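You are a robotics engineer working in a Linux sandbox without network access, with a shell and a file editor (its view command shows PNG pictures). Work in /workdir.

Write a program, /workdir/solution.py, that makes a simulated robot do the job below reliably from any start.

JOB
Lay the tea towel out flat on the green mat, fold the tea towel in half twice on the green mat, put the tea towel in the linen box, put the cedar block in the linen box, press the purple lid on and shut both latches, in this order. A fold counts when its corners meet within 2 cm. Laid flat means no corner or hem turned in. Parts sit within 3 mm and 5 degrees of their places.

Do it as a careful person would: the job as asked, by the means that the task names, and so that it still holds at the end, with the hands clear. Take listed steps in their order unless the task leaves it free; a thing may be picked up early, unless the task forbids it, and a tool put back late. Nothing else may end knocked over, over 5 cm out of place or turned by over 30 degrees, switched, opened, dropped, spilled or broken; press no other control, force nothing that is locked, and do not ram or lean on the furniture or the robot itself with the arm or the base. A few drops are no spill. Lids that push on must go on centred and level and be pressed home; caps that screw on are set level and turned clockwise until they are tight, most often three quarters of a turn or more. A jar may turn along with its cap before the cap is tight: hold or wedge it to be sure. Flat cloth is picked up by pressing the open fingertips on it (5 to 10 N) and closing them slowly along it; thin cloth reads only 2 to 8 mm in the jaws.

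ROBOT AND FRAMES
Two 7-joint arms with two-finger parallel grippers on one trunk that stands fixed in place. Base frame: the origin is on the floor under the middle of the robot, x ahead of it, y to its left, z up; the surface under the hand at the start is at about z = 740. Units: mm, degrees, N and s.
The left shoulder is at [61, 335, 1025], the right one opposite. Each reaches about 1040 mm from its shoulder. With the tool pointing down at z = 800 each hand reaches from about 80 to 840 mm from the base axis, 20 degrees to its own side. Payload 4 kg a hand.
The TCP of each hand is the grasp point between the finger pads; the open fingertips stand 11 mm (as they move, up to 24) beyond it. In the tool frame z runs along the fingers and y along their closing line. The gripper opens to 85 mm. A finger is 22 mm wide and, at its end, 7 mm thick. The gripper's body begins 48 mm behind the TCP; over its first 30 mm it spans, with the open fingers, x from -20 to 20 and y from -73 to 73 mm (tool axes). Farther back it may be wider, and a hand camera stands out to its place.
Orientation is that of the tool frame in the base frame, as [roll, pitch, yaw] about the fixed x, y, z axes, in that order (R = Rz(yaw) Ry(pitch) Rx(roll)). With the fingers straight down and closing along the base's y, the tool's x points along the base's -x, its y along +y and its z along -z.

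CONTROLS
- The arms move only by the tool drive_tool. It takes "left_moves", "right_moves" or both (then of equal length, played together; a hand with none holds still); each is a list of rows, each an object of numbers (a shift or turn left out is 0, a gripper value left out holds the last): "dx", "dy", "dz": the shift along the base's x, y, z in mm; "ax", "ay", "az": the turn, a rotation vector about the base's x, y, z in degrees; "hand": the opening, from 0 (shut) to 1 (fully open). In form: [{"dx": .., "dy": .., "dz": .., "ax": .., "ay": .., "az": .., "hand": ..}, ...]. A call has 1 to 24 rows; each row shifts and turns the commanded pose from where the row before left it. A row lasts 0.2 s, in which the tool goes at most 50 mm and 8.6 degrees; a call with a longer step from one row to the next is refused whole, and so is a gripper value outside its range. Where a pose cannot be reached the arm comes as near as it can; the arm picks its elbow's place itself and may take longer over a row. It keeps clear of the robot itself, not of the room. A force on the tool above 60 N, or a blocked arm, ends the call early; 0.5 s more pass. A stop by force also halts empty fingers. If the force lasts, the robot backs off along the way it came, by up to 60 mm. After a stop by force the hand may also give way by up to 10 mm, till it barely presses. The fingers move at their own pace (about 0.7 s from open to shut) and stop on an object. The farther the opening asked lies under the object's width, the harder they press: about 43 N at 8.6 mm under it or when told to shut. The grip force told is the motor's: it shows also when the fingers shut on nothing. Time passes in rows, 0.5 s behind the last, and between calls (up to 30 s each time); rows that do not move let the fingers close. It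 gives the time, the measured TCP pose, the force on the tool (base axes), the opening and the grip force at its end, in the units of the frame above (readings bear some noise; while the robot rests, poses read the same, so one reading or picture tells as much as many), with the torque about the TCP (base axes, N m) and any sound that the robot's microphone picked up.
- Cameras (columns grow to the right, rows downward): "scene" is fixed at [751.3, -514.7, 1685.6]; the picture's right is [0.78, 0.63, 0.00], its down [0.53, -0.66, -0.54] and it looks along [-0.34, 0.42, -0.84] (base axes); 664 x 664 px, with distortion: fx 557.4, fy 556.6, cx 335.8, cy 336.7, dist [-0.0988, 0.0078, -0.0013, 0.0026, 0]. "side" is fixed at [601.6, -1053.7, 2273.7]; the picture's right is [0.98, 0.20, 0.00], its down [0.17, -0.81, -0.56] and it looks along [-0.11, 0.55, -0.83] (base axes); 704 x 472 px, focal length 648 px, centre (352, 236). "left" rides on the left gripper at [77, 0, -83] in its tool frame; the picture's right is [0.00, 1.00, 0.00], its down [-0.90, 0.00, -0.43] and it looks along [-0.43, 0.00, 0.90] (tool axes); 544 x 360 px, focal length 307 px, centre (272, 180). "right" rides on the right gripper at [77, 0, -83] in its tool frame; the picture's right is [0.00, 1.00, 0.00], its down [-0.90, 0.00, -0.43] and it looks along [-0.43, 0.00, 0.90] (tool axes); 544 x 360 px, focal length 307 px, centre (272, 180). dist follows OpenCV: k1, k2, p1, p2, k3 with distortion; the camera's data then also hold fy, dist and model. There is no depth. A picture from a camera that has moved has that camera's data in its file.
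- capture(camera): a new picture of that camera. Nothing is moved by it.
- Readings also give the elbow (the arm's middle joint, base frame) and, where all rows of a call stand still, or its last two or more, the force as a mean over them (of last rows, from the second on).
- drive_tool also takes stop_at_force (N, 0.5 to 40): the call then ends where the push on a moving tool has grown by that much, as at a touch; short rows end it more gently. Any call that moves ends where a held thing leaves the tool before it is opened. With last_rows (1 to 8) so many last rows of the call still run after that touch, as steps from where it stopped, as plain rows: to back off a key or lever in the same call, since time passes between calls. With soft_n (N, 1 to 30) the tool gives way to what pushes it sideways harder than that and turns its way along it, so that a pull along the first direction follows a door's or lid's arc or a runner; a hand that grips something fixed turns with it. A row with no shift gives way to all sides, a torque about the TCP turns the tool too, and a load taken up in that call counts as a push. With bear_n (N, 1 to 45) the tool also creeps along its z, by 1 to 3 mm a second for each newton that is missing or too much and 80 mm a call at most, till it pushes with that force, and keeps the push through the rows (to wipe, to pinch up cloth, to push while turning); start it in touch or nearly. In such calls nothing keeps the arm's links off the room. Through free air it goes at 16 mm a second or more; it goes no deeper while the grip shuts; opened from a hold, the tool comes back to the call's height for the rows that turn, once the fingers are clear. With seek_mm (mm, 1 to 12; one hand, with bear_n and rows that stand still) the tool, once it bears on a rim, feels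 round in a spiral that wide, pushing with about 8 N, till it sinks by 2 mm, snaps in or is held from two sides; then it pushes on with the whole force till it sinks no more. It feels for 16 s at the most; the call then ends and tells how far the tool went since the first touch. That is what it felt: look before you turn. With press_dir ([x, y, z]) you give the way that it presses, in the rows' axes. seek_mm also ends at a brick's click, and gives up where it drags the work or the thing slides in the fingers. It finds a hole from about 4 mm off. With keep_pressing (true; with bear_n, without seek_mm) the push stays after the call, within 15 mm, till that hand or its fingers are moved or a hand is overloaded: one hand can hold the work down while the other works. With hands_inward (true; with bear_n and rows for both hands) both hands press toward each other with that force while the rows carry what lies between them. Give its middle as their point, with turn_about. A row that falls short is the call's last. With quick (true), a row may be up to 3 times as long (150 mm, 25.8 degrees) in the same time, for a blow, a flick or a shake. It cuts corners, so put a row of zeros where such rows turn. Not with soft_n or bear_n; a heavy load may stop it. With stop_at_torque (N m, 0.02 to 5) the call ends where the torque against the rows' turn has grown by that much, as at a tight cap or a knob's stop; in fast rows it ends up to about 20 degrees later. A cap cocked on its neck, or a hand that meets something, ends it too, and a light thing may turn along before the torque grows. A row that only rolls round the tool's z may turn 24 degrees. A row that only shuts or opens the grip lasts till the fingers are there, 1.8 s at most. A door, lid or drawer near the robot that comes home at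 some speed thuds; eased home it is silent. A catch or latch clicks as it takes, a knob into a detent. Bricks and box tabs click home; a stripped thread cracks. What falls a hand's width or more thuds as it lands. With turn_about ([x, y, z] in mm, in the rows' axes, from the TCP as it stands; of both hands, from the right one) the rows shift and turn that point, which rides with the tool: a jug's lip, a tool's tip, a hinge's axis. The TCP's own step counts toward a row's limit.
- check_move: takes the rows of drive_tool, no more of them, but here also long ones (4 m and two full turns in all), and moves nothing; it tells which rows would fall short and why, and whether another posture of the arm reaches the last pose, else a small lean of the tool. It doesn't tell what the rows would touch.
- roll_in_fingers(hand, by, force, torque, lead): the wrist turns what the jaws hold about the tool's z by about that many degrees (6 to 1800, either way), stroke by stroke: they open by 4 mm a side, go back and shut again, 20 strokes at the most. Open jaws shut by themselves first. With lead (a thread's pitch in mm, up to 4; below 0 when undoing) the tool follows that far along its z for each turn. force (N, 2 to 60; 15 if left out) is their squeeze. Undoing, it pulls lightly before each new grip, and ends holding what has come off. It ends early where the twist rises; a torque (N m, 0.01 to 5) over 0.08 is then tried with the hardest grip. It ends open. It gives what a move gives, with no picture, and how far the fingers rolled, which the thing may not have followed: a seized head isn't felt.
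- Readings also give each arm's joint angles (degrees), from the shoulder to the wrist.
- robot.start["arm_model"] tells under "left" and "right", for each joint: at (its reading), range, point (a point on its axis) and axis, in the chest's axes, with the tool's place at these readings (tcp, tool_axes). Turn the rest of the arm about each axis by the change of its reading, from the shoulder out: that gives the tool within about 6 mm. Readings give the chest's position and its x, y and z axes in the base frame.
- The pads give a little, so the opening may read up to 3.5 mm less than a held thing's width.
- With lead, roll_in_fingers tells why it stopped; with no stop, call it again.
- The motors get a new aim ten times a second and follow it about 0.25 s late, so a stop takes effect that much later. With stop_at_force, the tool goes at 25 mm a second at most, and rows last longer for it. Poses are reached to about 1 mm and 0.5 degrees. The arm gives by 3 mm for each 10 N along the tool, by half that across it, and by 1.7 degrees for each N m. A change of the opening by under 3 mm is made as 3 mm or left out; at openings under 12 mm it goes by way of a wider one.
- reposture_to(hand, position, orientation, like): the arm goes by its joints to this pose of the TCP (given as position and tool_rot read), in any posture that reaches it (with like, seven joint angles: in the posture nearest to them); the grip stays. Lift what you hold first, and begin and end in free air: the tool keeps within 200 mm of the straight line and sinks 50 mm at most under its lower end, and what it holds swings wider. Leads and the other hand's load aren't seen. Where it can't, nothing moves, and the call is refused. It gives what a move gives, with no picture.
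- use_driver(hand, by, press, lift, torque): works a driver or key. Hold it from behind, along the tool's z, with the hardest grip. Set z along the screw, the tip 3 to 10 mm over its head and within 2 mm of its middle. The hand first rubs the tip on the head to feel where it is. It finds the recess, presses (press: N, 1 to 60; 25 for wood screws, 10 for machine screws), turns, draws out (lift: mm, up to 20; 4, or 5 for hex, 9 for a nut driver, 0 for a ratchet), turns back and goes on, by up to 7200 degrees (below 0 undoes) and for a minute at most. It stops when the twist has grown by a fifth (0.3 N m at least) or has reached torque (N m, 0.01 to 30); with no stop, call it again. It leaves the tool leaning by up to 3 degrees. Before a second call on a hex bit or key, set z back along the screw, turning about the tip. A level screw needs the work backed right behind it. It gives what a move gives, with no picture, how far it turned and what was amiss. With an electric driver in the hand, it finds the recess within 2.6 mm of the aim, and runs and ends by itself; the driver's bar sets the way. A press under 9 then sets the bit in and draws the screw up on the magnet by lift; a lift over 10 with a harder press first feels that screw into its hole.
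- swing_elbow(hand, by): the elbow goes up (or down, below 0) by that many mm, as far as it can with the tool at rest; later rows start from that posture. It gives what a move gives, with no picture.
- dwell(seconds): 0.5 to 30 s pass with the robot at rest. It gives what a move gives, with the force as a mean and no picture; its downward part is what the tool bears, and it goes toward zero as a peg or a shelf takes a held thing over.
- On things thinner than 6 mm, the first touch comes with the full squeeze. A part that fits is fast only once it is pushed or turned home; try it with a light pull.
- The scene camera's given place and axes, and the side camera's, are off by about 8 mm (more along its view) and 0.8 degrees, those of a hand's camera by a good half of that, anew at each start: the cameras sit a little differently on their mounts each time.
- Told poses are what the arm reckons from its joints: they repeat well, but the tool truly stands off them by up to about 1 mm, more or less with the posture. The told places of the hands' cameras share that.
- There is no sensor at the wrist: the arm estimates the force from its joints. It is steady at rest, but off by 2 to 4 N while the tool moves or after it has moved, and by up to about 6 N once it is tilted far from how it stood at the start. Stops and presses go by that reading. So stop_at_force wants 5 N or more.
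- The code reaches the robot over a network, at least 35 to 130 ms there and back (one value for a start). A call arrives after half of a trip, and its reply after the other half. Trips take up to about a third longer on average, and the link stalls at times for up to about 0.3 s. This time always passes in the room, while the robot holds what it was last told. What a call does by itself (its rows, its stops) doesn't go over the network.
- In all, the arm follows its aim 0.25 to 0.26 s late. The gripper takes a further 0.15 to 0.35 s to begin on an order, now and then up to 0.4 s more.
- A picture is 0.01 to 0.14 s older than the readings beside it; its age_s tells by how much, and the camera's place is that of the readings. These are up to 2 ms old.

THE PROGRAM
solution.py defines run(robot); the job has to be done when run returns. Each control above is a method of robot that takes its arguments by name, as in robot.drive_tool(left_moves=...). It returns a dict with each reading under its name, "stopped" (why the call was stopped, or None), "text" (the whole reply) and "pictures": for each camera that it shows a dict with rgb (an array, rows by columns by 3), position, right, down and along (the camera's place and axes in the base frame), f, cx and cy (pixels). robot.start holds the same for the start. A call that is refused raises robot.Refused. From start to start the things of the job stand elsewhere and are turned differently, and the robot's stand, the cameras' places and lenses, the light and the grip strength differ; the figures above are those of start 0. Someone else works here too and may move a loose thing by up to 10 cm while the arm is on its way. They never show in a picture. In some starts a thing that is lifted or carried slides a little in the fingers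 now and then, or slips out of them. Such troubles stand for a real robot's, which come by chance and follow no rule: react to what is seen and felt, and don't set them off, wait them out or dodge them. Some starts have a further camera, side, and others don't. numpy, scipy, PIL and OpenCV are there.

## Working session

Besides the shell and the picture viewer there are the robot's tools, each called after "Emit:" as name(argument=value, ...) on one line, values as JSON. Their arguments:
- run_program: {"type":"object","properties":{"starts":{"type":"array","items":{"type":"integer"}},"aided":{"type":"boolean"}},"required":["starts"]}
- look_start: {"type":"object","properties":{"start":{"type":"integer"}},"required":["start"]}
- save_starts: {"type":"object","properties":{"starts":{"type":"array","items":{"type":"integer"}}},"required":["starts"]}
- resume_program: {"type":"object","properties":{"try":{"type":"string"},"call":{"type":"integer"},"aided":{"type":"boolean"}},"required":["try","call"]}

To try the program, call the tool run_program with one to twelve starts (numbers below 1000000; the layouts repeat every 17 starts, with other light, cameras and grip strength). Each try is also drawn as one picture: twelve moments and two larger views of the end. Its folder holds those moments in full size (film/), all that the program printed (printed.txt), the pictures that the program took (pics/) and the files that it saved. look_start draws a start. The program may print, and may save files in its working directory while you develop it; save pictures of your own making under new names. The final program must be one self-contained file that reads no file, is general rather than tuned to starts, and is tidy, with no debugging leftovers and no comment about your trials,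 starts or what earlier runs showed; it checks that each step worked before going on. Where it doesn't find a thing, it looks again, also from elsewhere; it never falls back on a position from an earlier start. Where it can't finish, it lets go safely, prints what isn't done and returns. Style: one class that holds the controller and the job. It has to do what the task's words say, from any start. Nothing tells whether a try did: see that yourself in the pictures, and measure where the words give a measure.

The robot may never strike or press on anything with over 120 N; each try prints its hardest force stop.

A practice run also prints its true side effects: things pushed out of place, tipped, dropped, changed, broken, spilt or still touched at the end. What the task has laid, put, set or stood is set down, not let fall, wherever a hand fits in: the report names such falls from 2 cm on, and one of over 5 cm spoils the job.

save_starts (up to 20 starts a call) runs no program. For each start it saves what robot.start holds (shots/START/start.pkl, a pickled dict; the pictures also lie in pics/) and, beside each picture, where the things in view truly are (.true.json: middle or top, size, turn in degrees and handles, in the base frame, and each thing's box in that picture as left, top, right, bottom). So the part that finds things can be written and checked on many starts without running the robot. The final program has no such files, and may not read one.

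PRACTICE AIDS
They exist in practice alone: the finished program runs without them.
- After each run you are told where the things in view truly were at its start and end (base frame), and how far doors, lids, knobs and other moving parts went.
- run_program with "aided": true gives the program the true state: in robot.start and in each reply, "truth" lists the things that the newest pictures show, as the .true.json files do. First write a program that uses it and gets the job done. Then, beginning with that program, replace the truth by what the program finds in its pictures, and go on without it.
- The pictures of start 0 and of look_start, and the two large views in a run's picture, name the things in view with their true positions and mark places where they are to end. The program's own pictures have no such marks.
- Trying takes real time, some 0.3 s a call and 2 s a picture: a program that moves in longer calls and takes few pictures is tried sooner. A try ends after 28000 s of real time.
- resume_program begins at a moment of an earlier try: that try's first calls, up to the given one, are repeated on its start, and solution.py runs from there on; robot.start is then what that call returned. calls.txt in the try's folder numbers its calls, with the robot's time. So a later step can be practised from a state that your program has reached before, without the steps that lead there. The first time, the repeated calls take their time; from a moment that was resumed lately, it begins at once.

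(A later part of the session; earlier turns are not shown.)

```bash
cd /workdir && sed -n 36,52p src/52_spread.py; cat src/54_fold.py src/60_things.py
```

```text
    def look_at_mat(self):
        self.go({'left': self.view_pose('left', self.on_mat(-34, 0), 500, 180)}, opening=85)
        return self.see_towel(self.shoot('left'), self.mat[:2], (230, 290))

    def fetch_towel(self):
        """Finds the towel where it lies off the mat, and starts on it."""
        heap = self.find('tea towel', self.spot_towel, 400, 180)
        box = self.places.get('box')
        if box is not None and norm(heap - box[:2]) < 150:
            place = box[:2] + np.clip(heap - box[:2], (-50, -30), (50, 30))
            self.unfurl_from([dict(place=place + [0, 24], inward=toward(-90))])
            return
        corners = self.see_corners(self.last_picture, heap, (190, 210), TABLE_Z + 2)
        if not corners:
            corners = self.see_corners(self.look_at('left', heap + [0, 90], 280, 150), heap, (190, 210), TABLE_Z + 2)
        corners.sort(key=lambda corner: -corner['score'] - corner['place'][1] / 500)
    # ---------------------------------------------------------------- folding the towel

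    def look_close(self, hand):
        """The towel as a hovering hand sees it."""
        return self.see_towel(self.shoot(hand), self.mat[:2], (200, 250))

    def upright(self, hand, xy, z, yaw):
        """The pose that has the fingertips, opened for a pinch, round xy and z over the mat."""
        return self.at_tip(hand, np.r_[xy, MAT_Z + z], yaw, (0, 0), PINCH_WIDTH)

    def leave_crease(self, way):
        """Lets go of a crease that lies on the mat, so that it stays at the towel's edge."""
        self.grip(SIDE, 22)
        self.move({hand: [shifted(self.pose(hand), *way * 6, 10), shifted(self.pose(hand), *way * 15, 70)] for hand in SIDE}, step=15)

    def fold_ends(self, frame):
        """The first fold: the hands lift the towel by the middles of its long edges, and drape it down again
        with its ends together. Tells whether they held it to the end."""
        edges = dict(left=frame['places'][[1, 2]].mean(0), right=frame['places'][[0, 3]].mean(0))
        angle = heading(edges['left'] - edges['right'])

        def grips():
            return {hand: self.upright(hand, edge - SIDE[hand] * 13 * toward(angle), 2, angle + 180) for hand, edge in edges.items()}

        for hand, pose in grips().items():
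            self.hover({hand: pose})
        for hand, side in SIDE.items():
            towel = self.look_close(hand)
            if towel is None:
                return False
            edge = self.cloth_ends(towel, *self.middle_line(towel, edges[hand], angle))[int(side > 0)]
            self.say('edge middle', hand, edges[hand], edge)
            if norm(edge - edges[hand]) > 12:
                return False
            edges[hand] = edge
        angle = heading(edges['left'] - edges['right'])
        yaws = {hand: side * 180 + self.mat[2] for hand, side in SIDE.items()}
        crease = np.clip(-120 - self.mat[1], -140, -100)   # where both hands will reach the hems
        if not (self.pinch(grips()) and self.carry(yaws, (self.span(), 0), [(0, 20, 60), (0, 50, 190), (0, crease + 295, 210)], step=30)):
            return False
        line = (self.draw_taut(275) - 4, 0)
        self.peek('drape1')
        if not self.carry(yaws, line, [(0, crease + y, z) for y, z in ((260, 185), (195, 158), (120, 112), (35, 45), (0, 8))], step=25):
            return False
        self.leave_crease(toward(self.mat[2] - 90))
        self.send({'right': self.rest_pose('right')})
        return True

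    def take_side(self, towel, turn, layers, insets, stances):
        """Takes the folded towel by the side that faces `turn` degrees from straight ahead, each hand at its inset
        from an end of that side. Returns the place on it midway between the hands, with the heading that it faces;
        None if they don't hold it."""
        middle, angle, _ = self.rectangle(towel['outline'])
        angle = self.mat[2] + turn + wrap(angle - self.mat[2], 90)
        out, along = toward(angle), toward(angle + 90)
        reach, length = (np.max((towel['outline'] - middle) @ axis) - 2 for axis in (out, along))
        edges = {hand: middle + out * reach + side * along * (length - insets[hand]) for hand, side in SIDE.items()}
        self.hover({hand: self.plan_sweep(hand, edge, -out, layers, stances[hand])[0][0] for hand, edge in edges.items()})
        for hand, side in SIDE.items():
            close = self.look_close(hand)
            if close is None:
                return None
            end = self.cloth_ends(close, edges[hand] - out * 25, heading(side * along))[1]
            edge = self.cloth_ends(close, end - side * along * insets[hand], angle)[1]
            self.say('side', hand, edges[hand], edge)
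            if norm(edge - edges[hand]) > 14:
                return None
            edges[hand] = edge
        edges['left'] += along * max(0.0, LEAST_SPAN - (edges['left'] - edges['right']) @ along)
        if not self.gather_edge(edges, dict.fromkeys(SIDE, -out), layers):
            return None
        return np.r_[np.mean(list(edges.values()), 0), angle]

    def fold_sides(self, towel):
        """The second fold: the hands turn the far side over on to the near one. Tells whether they held it to the end."""
        origin = self.take_side(towel, 0, 2, dict(left=12, right=35), dict.fromkeys(SIDE, (90, 0, 0)))
        if origin is None:
            return False
        origin[:2] -= toward(origin[2]) * (self.rectangle(towel['outline'])[2][0] / 2 - 2)
        course = [(35, 0, 76), (0, 0, 80), (-55, 0, 60), (-85, 0, 28), (-95, 0, 12)]
        if not self.follow(self.stations({hand: self.pose(hand)[3] for hand in SIDE}, (0, self.span()), course, origin), 14):
            return False
        self.iron_hem(-toward(origin[2]))
        return True

    def iron_hem(self, outward):
        """Lets go of a hem of two layers that has been turned over, so that it springs open, and strokes it flat."""
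        tips = {hand: self.fingertips(hand) for hand in SIDE}
        self.grip(SIDE, 72)
        self.lift(SIDE, 45, step=20)
        self.peek('sprung')
        ways = {hand: [self.holding(hand, np.r_[tip + outward * on, MAT_Z + z], self.pose(hand)[3])
                       for on, z in ((-8, 47), (-8, 8), (20, 8), (48, 7))] for hand, tip in tips.items()}
        self.move({hand: way[0] for hand, way in ways.items()}, opening=0, settle=3)
        self.move({hand: way[1:] for hand, way in ways.items()}, step=9)
        self.move({hand: self.above(hand, self.pose(hand), 110) for hand in SIDE}, step=30)

    def fingertips(self, hand):
        """The x and y of the shut fingertips."""
        return self.backed(self.pose(hand), -finger_length(0))[:2]

    def lift_into_box(self, towel, box):
        """Takes the folded towel by its hems, with all corners in the left hand, and draws it over the rim and down
        on to the box's floor. Tells whether the hands held it to the end."""
        start = self.take_side(towel, 90, 4, dict(left=30, right=14), dict(left=(180, 0, 0), right=(-180, -SPLAY, 0)))
        if start is None:
            return False
        line = (0, norm(self.fingertips('left') - self.fingertips('right')))

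        def stations(origin, course, share):
            yaws = {hand: side * 180 - 90 + origin[2] for hand, side in SIDE.items()}
            splay = dict(left=0.45 * share * SPLAY, right=(1 - 0.45 * share) * SPLAY)
            return self.stations(yaws, line, [(x, 0, z) for x, z in course], origin, splay)

        over = start - np.r_[toward(start[2]) * 105, 20]
        end = box + np.r_[turn2(box[2]) @ [-165, 0], 0]
        legs = [stations(start, [(-90, 130)], 0)] + [stations(over + (end - over) * share, [(0, 257)], share) for share in np.linspace(0, 1, 6)]
        self.raise_elbows(['right'], 15)
        if not self.follow({hand: [leg[hand][0] for leg in legs] for hand in SIDE}, 26):
            return False
        self.peek('over'); self.trace('over')
        if not self.follow(stations(end, [(0, 205), (55, 188), (105, 158), (145, 105), (172, 60), (195, 30), (224, 20)], 1), 16):
            return False
        self.trace('in')
        self.grip(SIDE, 52)
        self.move(stations(end, [(224, 120)], 1), step=20)
        return True

    def lies_folded(self, towel, size):
        """Whether the towel lies on the mat as a clean rectangle, its size that of the fold with the bulge of its edges."""
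        if towel is None:
            return False
        seen = self.rectangle(towel['outline'])[2]
        self.say('CHECK', seen, 100 * towel['area'] / np.prod(seen))
        return np.all(np.abs(seen - 7 - size) < 9) and towel['area'] > 0.955 * np.prod(seen) and self.over_mat(towel['outline'], -3).all()

    def lies_in_box(self, box):
        """Whether the towel's stripes show as one straight band on the floor of the box."""
        xy = self.grid(box[:2], (200, 170))
        tone, seen = self.sample(self.look_at('right', box, 330, -90), xy, TABLE_Z + 12)
        stripes = xy[ndimage.binary_opening(self.shows('stripe', tone) & seen, np.ones((3, 3)))]
        inside = stripes[np.all(np.abs((stripes - box[:2]) @ turn2(box[2])) < (125, 95), axis=1)]
        self.say('CHECK stripes', len(stripes), len(inside), len(inside) and self.rectangle(inside)[2])
        return len(inside) > 2000 and np.all(np.abs(self.rectangle(inside)[2] - (148, 48)) < 28)

    def pack_towel(self):
        """Lays the towel flat, folds it twice and puts it in the box. After each step it goes on from what it sees:
        a towel that no longer lies folded is laid flat anew."""
        towel, folds = None, 0
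        for _ in range(20):
            if folds == 2 and self.lies_folded(towel, TOWEL_SIZE / 2):
                box = self.find_box()
                held = self.lift_into_box(towel, box)
                self.say('STEP IN', held)
                if held and self.lies_in_box(self.find_box()):
                    self.res(3)
                    return
                folds = 0
            elif folds and self.lies_folded(towel, (TOWEL_SIZE[1], TOWEL_SIZE[0] / 2)):
                held = self.fold_sides(towel)
                self.say('STEP F2', held)
                folds = 1 + held
            else:
                held = self.fold_ends(self.spread_towel(towel))
                self.say('STEP F1', held)
                folds = int(held)
            if not held:
                self.put_down()
            towel = self.look_at_mat()
            self.res(folds)
        raise Unfinished('the tea towel is not folded and in the box')

    # ---------------------------------------------------------------- seeing the box, the lid and the block

    def patches(self, picture, kind, z, near=None, half=230):
        """The patches of a colour on a level plane, round a place or all over the table, largest first.
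        Each has its points, its area, its rectangle, and the tones that lie round it."""
        pitch = 2.0 if near is None else 0.5 if half < 120 else 1.0
        xy = self.grid((580, 0), (440, 720), pitch) if near is None else self.grid(near[:2], (half, half), pitch)
        tone, seen = self.sample(picture, xy, z)
        found = []
        for blob in self.blobs(self.shows(kind, tone) & seen, 3 if near is None else 5):
            gap = cv2.distanceTransform((~blob).astype(np.uint8), cv2.DIST_L2, 3) * pitch
            middle, angle, size = self.rectangle(xy[blob])
            found.append(dict(points=xy[blob], area=blob.sum() * pitch ** 2, middle=middle, angle=angle, size=size,
                              around=tone[(gap > 5) & (gap < 18) & seen], whole=seen[gap < 3].all()))
        return [patch for patch in found if len(patch['around'])]

    def see_block(self, picture, near=None, half=230, z=TABLE_Z):
        """The block's x, y and heading, or None."""
        for patch in self.patches(picture, 'cedar', z + BLOCK_SIZE[2] * 0.6, near, half):
            warm = np.mean(patch['around'][:, 0] > 0.3)
            if patch['whole'] and 36 < patch['size'][0] < 76 and 800 < patch['area'] < 3300 and warm < 0.06:
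                return np.r_[patch['middle'], patch['angle']]
        return None

    def see_lid(self, picture, near=None, half=260):
        """The lid's x, y and heading, roughly and from its outline, or None."""
        for patch in self.patches(picture, 'lid', TABLE_Z + 30, near, half):
            if np.all(np.abs(patch['size'] / LID_SIZE - 1.1) < 0.35) and patch['area'] > 35000:
                return np.r_[patch['middle'], patch['angle']]
        return None

    def lid_outline(self, picture, near):
        """The rays to the edge of the lid-coloured patch that lies at a place."""
        tone = cv2.GaussianBlur(picture['tone'], (0, 0), 1) - self.white[picture['camera']]
        mask = self.shows('lid', tone)
        middle = self.project(picture, np.r_[near[:2], TABLE_Z + 40])[0]
        blobs = [blob for blob in self.blobs(mask & (picture['free'] > 0)) if blob.sum() > 8000]
        if not blobs:
            return np.zeros((0, 3))
        blob = min(blobs, key=lambda blob: norm(np.argwhere(blob).mean(0)[::-1] - middle))
        edge = max(cv2.findContours(blob.astype(np.uint8), cv2.RETR_EXTERNAL, cv2.CHAIN_APPROX_NONE)[0], key=len)[::3, 0]
        clear = cv2.erode(picture['free'] * ~self.shows('purple', tone), np.ones((9, 9), np.uint8), borderValue=0)
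        return self.rays(picture, edge[clear[edge[:, 1], edge[:, 0]] > 0])

    def fit_lid(self, pictures, near):
        """The lid's pose, at the middle of its handle's top, fitted to its outline in pictures from two places."""
        views = [(self.camera_frame(picture)[0], self.lid_outline(picture, near)) for picture in pictures]

        def misses(lid):
            axes, off = tool_axes(lid[3], lid[4:]), []
            for place, rays in views:
                start, ways = (place - lid[:3]) @ axes, rays @ axes
                over = np.array([np.abs(start[:2] + ways[:, :2] * (depth - start[2]) / ways[:, 2:])
                                 for depth in (4, HANDLE_HEIGHT)]) - np.array(LID_SIZE) / 2 + LID_ROUNDING
                outside = np.linalg.norm(np.maximum(over, 0), axis=2) + np.minimum(over.max(2), 0) - LID_ROUNDING
                off.append(outside.min(0))
            return np.concatenate(off)

        if min(len(rays) for _, rays in views) < 60:
            return None
        lid = np.r_[near[:2], TABLE_Z + 40, near[2], 0, 0]
        for scale in (10, 3, 1):
            lid = least_squares(misses, lid, loss='cauchy', f_scale=scale, x_scale='jac').x
        return lid if np.median(np.abs(misses(lid))) < 3 and norm(lid[4:]) < 40 else None

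    def see_handle(self, picture, lid):
        """The lid's pose set right, in its own plane, by where its darker handle shows; None if that doesn't."""
        xy, normal = self.grid(lid[:2], (90, 90), 0.5), tool_axes(lid[3], lid[4:])[:, 2]
        z = lid[2] - (xy - lid[:2]) @ normal[:2] / normal[2]
        tone, seen = self.sample(picture, xy, z)
        mask = self.shows('lid', tone) & seen
        if mask.sum() < 20000:
            return None
        green = cv2.GaussianBlur(tone[..., 1], (0, 0), 1)
        pale, deep = np.percentile(green[mask], [65, 6])
        for blob in self.blobs(mask & (green < pale + 0.45 * min(deep - pale, -0.15)), 7)[:1]:
            middle, _, size = self.rectangle(xy[blob])
            if np.all(np.abs(size - HANDLE_SIZE) < (16, 9)):
                turn = wrap(heading(np.linalg.eigh(np.cov(xy[blob].T))[1][:, 1]) - lid[3], 180)
                return lid + np.r_[middle - lid[:2], (lid[:2] - middle) @ normal[:2] / normal[2], turn, 0, 0]
        return None

    def see_box(self, picture, near=None, half=230):
        """The box's x, y and heading, from its two open latches, or None."""
        latches = [patch for patch in self.patches(picture, 'purple', LATCH_Z, near, half)
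                   if 65 < patch['size'][0] < 118 and patch['size'][1] < 55]
        for one, two in itertools.combinations(latches, 2):
            line = one['middle'] - two['middle']
            across = all(abs(wrap(latch['angle'] - heading(line), 180)) > 65 for latch in (one, two))
            if not across or abs(norm(line) - 2 * LATCH_REACH + 28) > 30:
                continue
            ends = []
            for latch, way in ((one, unit(line)), (two, -unit(line))):
                out, aside = (latch['points'] @ turn2(heading(way))).T
                edge = np.percentile(out, 98)
                ends.append(turn2(heading(way)) @ [edge, np.percentile(aside[out > edge - 14], [3, 97]).mean()])
            return np.r_[np.mean(ends, 0), wrap(heading(ends[0] - ends[1]), 180)]
        return None

    def look_at(self, hand, place, height, yaw=None):
        """Takes a picture of a place from above, or from as near to that as the hand reaches."""
        yaw = self.bearing(hand, place) + 180 if yaw is None else yaw
        for lower, tilt in ((0, 0), (0, -10), (40, -15), (80, -25), (0, 15), (0, 30), (0, 0)):
            pose = self.view_pose(hand, np.r_[place[:2], TABLE_Z], height - lower, yaw, tilt)
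            if self.reaches(hand, pose[:3], pose[4:]):
                break
        self.go({hand: pose}, opening={hand: 0})
        return self.shoot(hand)

    def guesses(self, name, see):
        """Where to look for a thing: where it was last seen, where the fixed cameras show it, and then everywhere."""
        if name in self.places:
            yield self.places[name]
        yield from [place for place in map(see, self.first_pictures) if place is not None][:1]
        self.go({})
        for camera in set(self.robot.start['pictures']) - set(SIDE):
            place = see(self.shoot(camera))
            if place is not None:
                yield place
        for y, x in itertools.product((350, 0, -350), (420, 700)):
            place = see(self.look_at(self.nearer_hand((x, y)), (x, y), 450))
            if place is not None:
                yield place

    def find(self, name, see, height, yaw=None):
        """Finds a thing and measures its place with a hand's camera."""
        for guess in self.guesses(name, see):
            hand = self.nearer_hand(guess)
            picture = self.look_at(hand, guess, height, yaw and yaw * SIDE[hand])
            place = see(picture, guess)
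            if place is None and (guess := see(picture)) is not None:
                place = see(self.look_at(hand, guess, height, yaw and yaw * SIDE[hand]), guess)
            if place is not None:
                self.places[name] = place
                return place
        raise Unfinished(f'the {name} was not found')
```

```bash
cd /workdir && cat src/70_pack.py src/75_lid.py src/80_job.py; cat dev/devjob.py; cat dev/st.py; cat dev/e70.py
```

```text
    # ---------------------------------------------------------------- the block

    def find_box(self):
        return self.find('box', self.see_box, 370, 90)

    def plan_block(self, block, box):
        """The hand, its poses for taking the block and for setting it down, and the width that it grips.
        Both poses lean alike, across the closing line, so the block comes down as flat as it lay."""
        for slope, hand in itertools.product(range(0, 42, 3), SIDE):
            for turn, width in ((0, BLOCK_SIZE[1]), (180, BLOCK_SIZE[1]), (90, BLOCK_SIZE[0]), (270, BLOCK_SIZE[0])):
                height = 3 + 11 * math.sin(math.radians(slope))
                poses = [self.at_tip(hand, np.r_[xy, z + height], way + 180, toward(way) * slope, width) for xy, z, way in
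                         ((block[:2], TABLE_Z, block[2] + turn), (box[:2], TABLE_Z + 4, self.bearing(hand, box)))]
                if abs(self.winding(hand, block, poses[0][3])) < 100 and all(
                        self.reaches(hand, pose[:3] + [0, 0, dz], pose[4:]) for pose in poses for dz in (0, 110)):
                    return hand, *poses, width
        raise Unfinished('the block is out of reach')

    def take_block(self, box):
        """Picks the block up; returns the plan for it, or None if it is not in the hand."""
        block = self.find('block', self.see_block, 330)
        for _ in range(3):
            hand, take, put, width = self.plan_block(block, box)
            self.go({hand: shifted(take, dz=110)}, opening={hand: width + 32})
            self.travel({hand: self.backed(take, 45)})
            seen = self.see_block(self.shoot(hand), block, 70)
            if seen is None:
                return None
            moved, block = norm(seen[:2] - block[:2]) + abs(wrap(seen[2] - block[2], 180)) / 2, seen
            if moved < 8:
                break
        self.move({hand: take}, step=20)
        self.grip([hand], 0)
        self.lift([hand], 25, step=20)
        self.trace('block', [hand])
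        if abs(self.opening(hand) - width + 2) < 6:
            return hand, put, width
        self.let_go(hand, width + 32)
        return None

    @staticmethod
    def backed(pose, distance):
        """The pose drawn back along the fingers."""
        return shifted(pose, *(-distance * tool_axes(pose[3], pose[4:])[:, 2]))

    def let_go(self, hand, width):
        """Sets down what the hand holds, opens the hand and lifts it clear."""
        if self.opening(hand) > 1:
            self.lift([hand], TABLE_Z + 20 - self.pose(hand)[2], step=5, stop_at_force=6)
        self.grip([hand], width)
        self.travel({hand: self.level(hand)})

    def block_in_box(self, box):
        picture = self.look_at(self.nearer_hand(box), box, 370, SIDE[self.nearer_hand(box)] * 90)
        return any(patch['area'] > 700 and np.all(np.abs((patch['middle'] - box[:2]) @ turn2(box[2])) < (115, 85))
                   for patch in self.patches(picture, 'cedar', TABLE_Z + 30, box))

    def pack_block(self):
        for _ in range(5):
            box = self.find_box()
            plan = self.take_block(box)
            if plan is None:
                continue
            hand, put, width = plan
            if self.go({hand: shifted(put, dz=110)}, loaded=True) and self.opening(hand) > width / 2:
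                self.move({hand: shifted(put, dz=45)}, step=25)
                self.let_go(hand, width + 14)
            if self.block_in_box(box):
                return
        raise Unfinished('the cedar block is not in the box')

    # ---------------------------------------------------------------- the lid

    def find_lid(self):
        for _ in range(3):
            near = self.find('lid', self.see_lid, 450, 90)
            hand = self.nearer_hand(near)
            lid = self.fit_lid([self.look_at(hand, near[:2] + [x, 0], 450, SIDE[hand] * 90) for x in (-60, 70)], near)
            self.say('lid', lid)
            if lid is not None:
                lid[4:] *= norm(lid[4:]) > 3
                return lid
        raise Unfinished('it does not show how the lid lies')

    def lid_grip(self, hand, lid):
        """The pose of a hand that holds the lid by its handle."""
        yaw = lid[3] + 180 * (abs(self.winding(hand, lid, lid[3])) > 90)
        return self.backed(self.aim(hand, lid[:3], yaw, lid[4:]), finger_length(HANDLE_SIZE[1]) - 3.5)

    def can_hold_lid(self, hand, lid):
        pose = self.lid_grip(hand, lid)
        return all(self.reaches(hand, self.backed(pose, distance)[:3], pose[4:]) for distance in (0, 100))

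    def take_lid(self, hand, lid):
        """Grips the lid's handle after a last look from close by; tells whether it is between the fingers."""
        for _ in range(3):
            self.go({hand: self.backed(self.lid_grip(hand, lid), 100)}, opening={hand: 36})
            seen = self.see_handle(self.shoot(hand), lid)
            self.say('handle', seen, lid)
            if seen is None:
                return False
            moved, lid = norm(seen[:2] - lid[:2]), seen
            if moved < 4:
                break
        pose = self.lid_grip(hand, lid)
        self.move({hand: self.backed(pose, 14)}, step=25)
        self.move({hand: self.backed(pose, -25)}, step=3, stop_at_force=5)
        self.grip([hand], 0)
        self.trace('gripped', [hand])
        return self.holds_lid(hand)

    def holds_lid(self, hand):
        return abs(self.opening(hand) - HANDLE_SIZE[1]) < 5

    def lid_slide(self, hand):
        """How far the held lid sits off the fingers' middle, along the tool's x axis."""
        pose, plane = self.pose(hand), self.grid((60, 0), (32, 30), 0.5)
        points = pose[:3] + np.insert(plane, 2, 20, axis=2) @ tool_axes(pose[3], pose[4:]).T
        green = cv2.GaussianBlur(self.sample(self.shoot(hand), points[..., :2], points[..., 2])[0][..., 1], (0, 0), 1)
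        for blob in self.blobs(green < np.percentile(green, [8, 75]).mean(), 9)[:1]:
            return np.percentile(plane[blob][:, 0], 99) - HANDLE_SIZE[0] / 2
        return 0.0

    def carry_lid(self, hand, goal):
        """Sets the gripped lid down at the goal, a level pose of the lid, allowing for any slide in the fingers.
        Where it stays up on a rim, it is tried a little to each side."""
        start, pose = self.pose(hand), self.lid_grip(hand, goal)
        height = max(start[2] + 18 + 100 * math.sin(math.radians(norm(start[4:]))), pose[2] + 26)
        self.lift([hand], 12, step=6)
        self.move({hand: [np.r_[start[:2], height, start[3:]], np.r_[pose[:2], height, pose[3:]], shifted(pose, dz=22)]}, step=25)
        for offset in ((0, 0), (-3, 0), (3, 0), (0, -3), (0, 3), (-5.5, 0), (5.5, 0)):
            if not self.holds_lid(hand):
                break
            there = shifted(pose, *(toward(pose[3]) * self.lid_slide(hand) + turn2(goal[3]) @ offset))
            self.move({hand: shifted(there, dz=20)})
            self.move({hand: shifted(there, dz=-8)}, step=2, stop_at_force=8)
            self.say('lid down', offset, self.pose(hand)[2] - pose[2])
            if self.pose(hand)[2] < pose[2] + 4.5 or goal[2] < RIM_Z - 10 or offset == (5.5, 0):
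                break
            self.move({hand: shifted(there, dz=20)}, step=8)
        self.grip([hand], 42)
        self.lift([hand], 60)

    def measure_box(self):
        """The box's place as the mean of two opposite views, whose errors cancel."""
        for _ in range(3):
            box = self.find_box()
            hand = self.nearer_hand(box)
            views = [self.see_box(self.look_at(hand, box, 310, SIDE[hand] * yaw), box) for yaw in (90, 270)]
            if all(view is not None for view in views) and norm(views[0][:2] - views[1][:2]) < 6:
                return views[0] + np.r_[views[1][:2] - views[0][:2], wrap(views[1][2] - views[0][2], 180)] / 2
        return box

    def press_lid(self, hand, lid):
        """Presses on the middle of the lid; tells whether that then lies as low as it does when it is home."""
        pose = self.at_tip(hand, lid[:3], self.lid_grip(hand, lid)[3], (0, 0), 0)
        self.go({hand: shifted(pose, dz=60)}, opening={hand: 0})
        self.move({hand: shifted(pose, dz=10)})
        self.drive({hand: [{}] * 12}, bear_n=32, press_dir=[0, 0, -1])
        self.trace('press', [hand])
        height = self.pose(hand)[2] - finger_length(0)
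        self.lift([hand], 80)
        return height < LID_HOME_Z + 5.5

    def put_lid_on(self):
        """Brings the lid on to the box and presses it home. A lid that lies where the hand at the box cannot take it
        level goes on to the mat first."""
        box = self.places['box']
        hand = self.nearer_hand(box)
        for _ in range(16):
            lid = self.find_lid()
            level = norm(lid[4:]) < 3
            on_box = level and lid[2] > RIM_Z - 10 and norm(lid[:2] - box[:2]) < 12
            if on_box and self.press_lid(hand, lid):
                self.places['lid'] = lid[[0, 1, 3]]
                return
            if on_box or level and lid[2] < TABLE_Z + 30 and self.can_hold_lid(hand, lid):
                box = self.measure_box()
                carrier, goal = hand, np.r_[box[:2], LID_HOME_Z, box[2], 0, 0]
            else:
                carrier = hand if self.can_hold_lid(hand, lid) else other(hand)
                goal = np.r_[self.on_mat(-10, 10, HANDLE_HEIGHT), self.mat[2], 0, 0]
            if self.take_lid(carrier, lid):
                self.carry_lid(carrier, goal)
                self.places['lid'] = goal[[0, 1, 3]]
            else:
                self.grip([carrier], 42)
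        raise Unfinished('the lid is not on the box')

    # ---------------------------------------------------------------- the latches

    def latch_way(self, hand, place, out):
        """Poses along which the side of the shut fingers comes down beside a latch, lifts it by its tip and swings it
        over the lid."""
        arc = [(190, 130), (190, 19), (178, 19), (178, 34), (176, 45), (171, 54), (164, 61), (157, 65), (151, 66)]
        across = toward(wrap(heading(out), 180) - SIDE[hand] * 90)
        for slope in sorted(range(-9, 52, 3), key=lambda slope: abs(slope - 7)):
            way = [self.at_tip(hand, np.r_[place + out * (reach + 11), TABLE_Z + z], wrap(heading(out), 180) + 180, across * slope, 0)
                   for reach, z in arc]
            if all(self.reaches(hand, pose[:3], pose[4:]) for pose in way):
                return way
        raise Unfinished('a latch is out of reach')

    def see_latch(self, picture, lid, out):
        """How far a latch stands out from the lid's middle, and where along it the fingers have the most room."""
        plane, turn = self.grid((185, 0), (55, 66)), turn2(heading(out))
        tone, _ = self.sample(picture, lid[:2] + plane @ turn.T, LID_HOME_Z + 5)
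        reach = max((plane[blob][:, 0].max() for blob in self.blobs(self.shows('purple', tone))[:1]), default=0)
        tone, _ = self.sample(picture, lid[:2] + plane @ turn.T, TABLE_Z + 32)
        clutter = plane[(tone[..., 0] > 0.4) & (plane[..., 0] > 175) & (plane[..., 0] < 222)][:, 1]
        aside = min((0, -18, 18, -33, 33), key=lambda aside: np.sum(np.abs(clutter - aside) < 32) // 40)
        return reach, lid[:2] + turn @ [0, aside]

    def hold_box(self, hand, lid):
        """Leaves a hand pressing on the lid, so that the light box stays in its place; tells whether it does."""
        tip = np.r_[lid[:2] + turn2(wrap(lid[3], 180)) @ [35, SIDE[hand] * 52], LID_HOME_Z - 3]
        lean = self.least_lean(hand, tip + [0, 0, 90])
        if lean is None:
            raise Unfinished('the box is out of reach')
        pose = self.at_tip(hand, tip, self.bearing(hand, tip) + SIDE[hand] * 315, lean, 0)
        self.send({other(hand): self.rest_pose(other(hand))}, opening=0)
        if not self.send({hand: shifted(pose, dz=60)}, opening=0):
            return False
        self.raise_elbows(SIDE)
        self.move({hand: shifted(pose, dz=10)})
        pressed = self.drive({hand: [{}] * 10}, bear_n=26, press_dir=[0, 0, -1], keep_pressing=True)
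        self.say('hold', self.pose(hand) - pose); self.trace('hold')
        return pressed and np.all(np.abs(self.pose(hand) - pose)[:3] < (15, 15, 9))

    def shut_latch(self, hand, place, out, hangs):
        """Swings a latch up if it hangs open, and pushes it home."""
        way, inward = self.latch_way(hand, place, out), [*map(float, -out), 0.0]
        if (self.travel({hand: [self.level(hand), shifted(way[0], dy=SIDE[hand] * 120, dz=50), shifted(way[0], dz=50), shifted(way[1], dz=75)]})
                and self.move({hand: way[1] if hangs else way[-3]}, step=5, stop_at_force=8)):
            if hangs:
                self.move({hand: way[2]}, step=3, stop_at_force=6)
                self.drive({hand: [{}] * 4}, bear_n=6, press_dir=inward)
                rise = [self.row(a, a + (b - a) / 4) for a, b in zip(way[2:], way[3:]) for _ in range(4)]
                self.drive({hand: rise}, bear_n=6, press_dir=inward)
                self.trace('risen', [hand])
            self.drive({hand: [{}] * 8}, bear_n=14, press_dir=inward)
            self.trace('pushed', [hand])
            self.move({hand: shifted(self.pose(hand), *(out * 15), 5)})
        self.travel({hand: self.level(hand)})

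    def shut_latches(self):
        """Shuts the latches. They count as home when they look it and the box stood still while they were pushed."""
        lid = np.insert(self.places['lid'], 2, LID_HOME_Z)
        hand, held_at = self.nearer_hand(lid), None
        for _ in range(6):
            picture = self.look_at(hand, lid, 380, SIDE[hand] * 90)
            seen = self.see_handle(picture, np.r_[lid[:2], LID_HOME_Z, lid[3], 0, 0])
            if seen is None:
                lid = self.find_lid()
                continue
            lid = seen
            latches = [(*self.see_latch(picture, lid, out), out) for out in (toward(lid[3]), -toward(lid[3]))]
            self.say('latches', latches[0][0], latches[1][0], latches[0][1] - lid[:2]); self.tl()
            if held_at is not None and norm(lid[:2] - held_at) < 7 and all(reach < LATCH_SHUT for reach, _, _ in latches):
                return
            if self.hold_box(other(hand), lid):
                held_at = lid[:2]
                for reach, place, out in latches:
                    self.shut_latch(hand, place, out, reach > LATCH_SHUT)
                    self.travel({hand: shifted(self.pose(hand), dy=SIDE[hand] * 150)})
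            self.lift([other(hand)], 70)
            self.send({other(hand): self.rest_pose(other(hand))})
        raise Unfinished('the latches are not both shut')

    # ---------------------------------------------------------------- the whole job

    def get_ready(self):
        self.find_mat()
        self.calibrate()
        self.find_box()

    def stand_back(self):
        """Sets down whatever the hands hold, and takes them away."""
        for hand in SIDE:
            if self.opening(hand) > 0.6 and self.now[hand + '_gripper_force'] > 2:
                self.let_go(hand, self.opening(hand) + 25)
        self.go({})

    def work(self):
        """Does the steps in their order; one that fails is begun anew, twice at the most."""
        steps = [('find the mat and the box', self.get_ready),
                 ('lay the tea towel flat, fold it twice and put it in the box', self.pack_towel),
                 ('put the cedar block in the box', self.pack_block),
                 ('press the lid on', self.put_lid_on),
                 ('shut both latches', self.shut_latches)]
        failures = 0
        while steps and failures < 3:
            try:
                steps[0][1]()
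                self.say('STEP done', steps[0][0][:14])
                steps, failures = steps[1:], 0
            except (Unfinished, self.robot.Refused) as trouble:
                print('Trouble:', trouble)
                self.say('STEP trouble', trouble)
                failures += 1
                self.stand_back()
        self.stand_back()
        print('Not done: ' + '; '.join(words for words, _ in steps) if steps else 'The job is done.')

import time, pickle
class Dev(Job):
    def __init__(s, robot):
        s.logf = open('log.txt', 'w', buffering=1); s.t0 = time.time(); s.n = 0; s.truth = {}
        for t in robot.start.get('truth') or []: s.truth[t['name'] + ('_top' if 'top' in t else '')] = t
        if 'arm_model' not in robot.start:
            robot.start['arm_model'] = {h: {'point': [0, [61, 335 * k, 0]]} for h, k in SIDE.items()}
        super().__init__(robot)
    def restore(s, st):
        s.white = {k: np.array(v) for k, v in st['white'].items()}; s.mount_error = {k: np.array(v) for k, v in st['mount_error'].items()}
        s.mat = np.array(st['mat']); s.mat_size = np.array(st['mat_size'])
    def resume(s):
        st = STS[min(STS, key=lambda t: abs(t - s.now['time_s']))]; s.restore(st); s.say('resumed', st['name']); return st['name']
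    def say(s, *a):
        f = lambda x: np.round(x, 1).tolist() if isinstance(x, (np.ndarray, float)) else x
        print(f"[{s.now['time_s']:.0f}s {time.time()-s.t0:.0f}r]", *map(f, a), file=s.logf)
    def trace(s, tag, hands=('left', 'right')):
        L = s.now
        s.say(tag, *[f"{h[0].upper()} {np.round(s.pose(h)).astype(int).tolist()} z={L[h+'_position'][2]} F={L[h+'_ft_force']} w={L[h+'_gripper_width']} g={L[h+'_gripper_force']:.0f} j={[int(v) for v in L[h+'_joint angles']]}".replace(', ', ',') for h in hands], (L['stopped'] or '')[8:40])
    def drive(s, rows, **o):
        ok = super().drive(rows, **o)
        t = s.now['text'].split('time_s')[0].strip()
        if (t or not ok) and 'as much as was asked' not in (s.now['stopped'] or ''): s.say('NOTE', (t or s.now['stopped'])[:260].replace('\n', ' | '))
        for k in s.now:
            if 'sound' in k or 'heard' in k or 'micro' in k: s.say('SOUND', k, s.now[k])
        return ok
    def move(s, ways, *a, **o):
        ok = super().move(ways, *a, **o)
        if not ok and not s.now['stopped']:
            for h, w in ways.items():
                e = s.pose(h) - np.atleast_2d(w)[-1]
                if norm(e[:3]) > 10 or norm(e[3:]) > 5: s.say('SHORT', h, np.atleast_2d(w)[-1], 'err', e, [int(v) for v in s.now[h + '_joint angles']], s.pose(h))
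            s.say('TEXT', [l[:200] for l in s.now['text'].split(chr(10)) if not l.startswith(('left_', 'right_', 'time_s', 'chest', 'truth'))][:3])
        return ok
    def shoot(s, cam, tag=''):
        rep = s.robot.capture(camera=cam); p = rep['pictures'][cam]
        for t in rep.get('truth') or []: s.truth[t['name'] + ('_top' if 'top' in t else '')] = t
        s.n += 1
        tag = tag or sys._getframe(1).f_code.co_name
        t = [t for t in rep.get('truth') or [] if t['name'] == 'tea towel']
        s.say('cap', s.n, cam, tag, *([str(np.array(t[0]['own_corners'], int).tolist()).replace(' ', ''), t[0]['lies_open'], t[0]['top_z']] if t and tag != 'calibrate' else []))
        q = s.develop(cam, p)
        if cam in SIDE: s.last_picture = q
        pickle.dump(dict(p, truth=rep.get('truth'), tag=tag, cam=cam, last={k: v for k, v in s.now.items() if k not in ('pictures', 'text', 'truth')},
                         white=s.white, mount_error=s.mount_error, mat=s.mat, mat_size=s.mat_size, box=getattr(s, 'box', None)), open(f'c{s.n:03d}.pkl', 'wb'))
        return q
    def tl(s, cam='scene', tag='x'):
        s.shoot(cam, tag); T = s.truth
        if T: s.say(tag, 'lid', T['linen box lid']['centre'], T['linen box lid']['yaw'], T['linen box lid']['tilt'], 'box', T['linen box']['centre'], T['linen box']['yaw'], 'latches', T['linen box right latch']['now'], T['linen box left latch']['now'])
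    def res(s, k):
        if 'tea towel' not in s.truth: return
        c = np.array(s.truth['tea towel']['own_corners']); d = np.linalg.norm(c[:, None] - c, axis=2)
        s.say(f'RES{k}', np.r_[d[0, 1], d[3, 2]] if k == 1 else np.r_[d[0, 1], d[3, 2], d[0, 3], d[1, 2], d.max()])
    def tired(s):
        if s.now['time_s'] > s.limit: raise TimeoutError
    def peek(s, tag): s.shoot('scene', tag)
import sys
STS={266.3: {'white': {'scene': [-0.027000000700354576, 0.032999999821186066, 4.644999980926514], 'right': [-0.006000000052154064, 0.02800000086426735, 5.066999912261963], 'left': [-0.039000000804662704, 0.026000000536441803, 5.034999847412109], 'side': [-0.06499999761581421, 0.05700000002980232, 4.586999893188477]}, 'mount_error': {'left': [-0.649, -0.662, -11.289, -0.348, -0.572, 0.041], 'right': [-1.632, 0.145, 10.375, -0.166, 0.547, 0.026]}, 'mat': [389.721, 30.144, 0.09], 'mat_size': [317.264, 449.906], 'name': '061_start72:35'}, 263.9: {'white': {'scene': [-0.07599999755620956, 0.019999999552965164, 4.698999881744385], 'right': [-0.01899999938905239, 0.03200000151991844, 5.0229997634887695], 'left': [0.014999999664723873, 0.03700000047683716, 4.956999778747559], 'side': [-0.003000000026077032, 0.04100000113248825, 4.666999816894531]}, 'mount_error': {'left': [3.204, 2.845, -3.644, 0.002, -0.54, -0.329], 'right': [-0.625, 4.24, 0.848, 0.167, -0.135, -0.013]}, 'mat': [389.12, 30.111, 0.071], 'mat_size': [316.985, 450.99], 'name': '061_start80:35'}, 260.2: {'white': {'scene': [0.023000000044703484, 0.03400000184774399, 4.783999919891357], 'right': [-0.0010000000474974513, 0.023000000044703484, 5.230999946594238], 'left': [0.04800000041723251, 0.019999999552965164, 5.216000080108643], 'side': [-0.006000000052154064, 0.03500000014901161, 4.824999809265137]}, 'mount_error':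 {'left': [-2.214, -1.82, 0.41, 0.072, 0.006, 0.437], 'right': [-3.901, 4.568, -1.324, 0.523, 0.022, -0.011]}, 'mat': [389.627, -19.527, -0.074], 'mat_size': [318.55, 449.68], 'name': '061_start74:35'}, 268.6: {'white': {'scene': [0.04600000008940697, 0.01899999938905239, 4.982999801635742], 'right': [0.010999999940395355, 0.010999999940395355, 5.046000003814697], 'left': [0.04500000178813934, 0.004999999888241291, 5.2230000495910645], 'side': [0.02800000086426735, 0.03400000184774399, 4.830999851226807]}, 'mount_error': {'left': [-2.554, 5.416, -1.703, -0.44, -0.338, 0.049], 'right': [-7.132, 1.283, -0.83, 0.105, 0.216, 0.551]}, 'mat': [389.779, -19.43, -0.172], 'mat_size': [318.547, 450.327], 'name': '061_start71:35'}}
def run(robot):
    s = Dev(robot); s.limit = 640
    try:
        s.work(); s.tl(); s.res(5)
    except Exception:
        import traceback; s.say(traceback.format_exc()[-600:])
```

```bash
cd /workdir && cat dev/t_par.py | head -40; cat dev/t_dang.py | head -60; cat dev/t_cov.py | head -40; cat dev/sum.sh dev/lg.sh
```

```text
import sys,glob,re,ast,numpy as np
cap=lambda l: np.array(ast.literal_eval(re.search(r'\[\[.*\]\]',l).group(0)))
for run in sys.argv[1:]:
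  for d in sorted(glob.glob(f'runs/{run}_start*'),key=lambda d:int(d.split('start')[1])):
    L=open(d+'/log.txt').read().split('\n'); out=[]
    for k,l in enumerate(L):
        if '] train' in l: out.append('U')
        if '] KIND' in l: out.append('T')
        if '] IRON' in l: out.append('i')
        if 'STAND short' in l: out.append('s%s%.0f'%(l.split()[4][0],float(l.split()[5])))
        if 'STEP FLAT' in l: out.append('FLAT')
        if 'RES1' in l or 'RES2' in l: out.append(l.split()[2][3]+':%d'%max(ast.literal_eval(l[l.index('[',3):])))
        if 'LAYER LEFT' in l: out.append('miss')
        if '] frame' in l and 'gaps' in l:
            sh=float(re.search(r'share ([\d.]+)',l).group(1))
            if sh<95: continue
            c=cap(L[k-1]); m=c.mean(0); fr=int(np.argmax((c[:,0]-m[0])/276-(c[:,1]-m[1])/394)); fl=int(np.argmax((c[:,0]-m[0])/276+(c[:,1]-m[1])/394))
            g=ast.literal_eval(l[l.index('gaps')+5:]); out.append('%s(%d,%d,%d,%d z%d,%d)'%('G' if fr%2==0 else 'B',*np.round(g),c[fl,2]-744,c[fr,2]-744))
    print(run,d.split('start')[1],*out)
import sys,re,ast; sys.path.insert(0,'/workdir/dev')
from off import *
for run in sys.argv[1:]:
  for d in sorted(glob.glob(f'runs/{run}_start*'),key=lambda d:int(d.split('start')[1])):
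    L=open(d+'/log.txt').read().split('\n'); s=int(d.split('start')[1]); o=[]
    for k in [k for k,l in enumerate(L) if 'left layer_left' in l]:
        c=pickle.load(open(f'{d}/c{int(L[k].split()[3]):03d}.pkl','rb')); j=job(s); p=dev(j,c); e=[l for l in L[:k] if '] side left' in l][-1]; edge=np.array(ast.literal_eval(e[e.rindex('['):]))
        pose=j.pose('left'); inward=toward(pose[3]+90)
        xy=edge+j.grid((50,0),(45,70))@turn2(heading(inward)).T; tone,seen=j.sample(p,xy,MAT_Z+5)
        m=ndimage.binary_opening(seen&~j.shows('mat',tone)&j.over_mat(xy,3),np.ones((3,3)))
        ok=j.over_mat(xy,5).all(0)&m.any(0)&seen.all(0); gap=m.argmax(0)[ok]
        cam=(j.camera_frame(p)[0][:2]-edge)@toward(heading(inward)+90)
        if cam<0: gap=gap[::-1]
        bump=(np.maximum.accumulate(gap[::-1])[::-1]-gap).max() if len(gap) else -1
        C=np.array(tr(c,'tea towel')['own_corners']); r=[x for x in L[k:k+30] if 'RES' in x][:1]
        o.append('%s cov%d bump%d n%d %s'%('T' if abs(pose[3]-180)<30 else 'F',m[:36].sum(),bump,len(gap),round(max(ast.literal_eval(r[0][r[0].index('[',3):]))) if r else '-')+('+' if cam>0 else '-'))
    if o: print(run,s,' | '.join(o))
import sys,glob,re,ast,numpy as np
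cap=lambda l: np.array(ast.literal_eval(re.search(r'\[\[.*\]\]',l).group(0)))
for run in sys.argv[1:]:
  for d in sorted(glob.glob(f'runs/{run}_start*'),key=lambda d:int(d.split('start')[1])):
    L=open(d+'/log.txt').read().split('\n'); ks=[k for k,l in enumerate(L) if '] swept L' in l and re.search(r'R \[\d+,-?\d+,\d+,-1[78]\d,-[23]\d',l)]
    for k in ks[:1] if run<'066' else ks:
        seg=L[k:k+9]; sw=ast.literal_eval(re.search(r'L (\[[^]]*\])',L[k]).group(1)); w=re.findall(r'w=([\d.]+) g=(\d+)',L[k])
        c0=cap([l for l in L[:k] if re.search(r'cap .*\[\[',l)][-1]); c=[cap(l) for l in seg if 'layer_left' in l][:1]
        if not c: print(run,d.split('start')[1],'no look',w); continue
        o=np.argsort(c0[:,2]); r3=[x for x in L[k:k+25] if 'RES3' in x]; r3=max(ast.literal_eval(r3[0][r3[0].index('[',3):])) if r3 else 0
        print(run,d.split('start')[1].rjust(3),'padx-corner',(sw[0]-c0[o,0]).tolist(),'y',(c0[o,1]-sw[1]-25).tolist(),'lifted z',(c[0][o,2]-744).tolist(),'dx',(c[0][o,0]-c0[o,0]).tolist(),'w',*[a for a,b in w],'cov',*[l.split()[-1] for l in seg if 'covered' in l],'box',round(r3))
#!/bin/sh
cd /workdir; for r in $(ls -d runs/$1_start* | sort -t t -k3 -n); do echo "== ${r##*start}: $(grep -E "\] frame|STAND|SHAKE|covered|PULL|IRON|STEP|\] edge \[|put down|heap|RES|Error|Unfinished:|KIND|LAYER|SHORT|NOTE|CHECK" $r/log.txt | sed -E 's/\[([0-9]+)s [0-9]+r\]/\1/; s/^[0-9]+ frame \[\[.*\]\] dent ([0-9]+)\.[0-9] lack (-?[0-9]+)\.[0-9] bare .* share ([0-9]+).*/d\1 l\2 s\3/; s/^[0-9]+ PULL.*/P/; s/^[0-9]+ IRON.*/I/; s/edge \[.*/E/; s/^[0-9]+ KIND /K/; s/heap.*/heap/; s/^[0-9]+ STAND (.).* (l|r)[a-z]+ ([0-9]+).*/\1\2\3/; s/^[0-9]+ covered (l|r)[a-z]+ /c\1/; s/ done (.{7}).*/ \1/; s/(RES[0-9] \[[^]]*\]).*/\1/; s/, /,/g; s/STEP //; s/^[0-9]+ (LAYER|RES|SHORT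 \w+|NOTE .{30})/\1/; s/(SHORT \w+|NOTE .{30}).*/\1/; s/\.[0-9]//g' | tr '\n' '|' | cut -c1-${2:-900})"; done
#!/bin/sh
grep -vE "TEXT|look_at |look_close" /workdir/runs/$1/log.txt | cut -d']' -f2- | sed -E 's/ j=\[[^]]*\]//g' | cut -c1-${2:-190}
```

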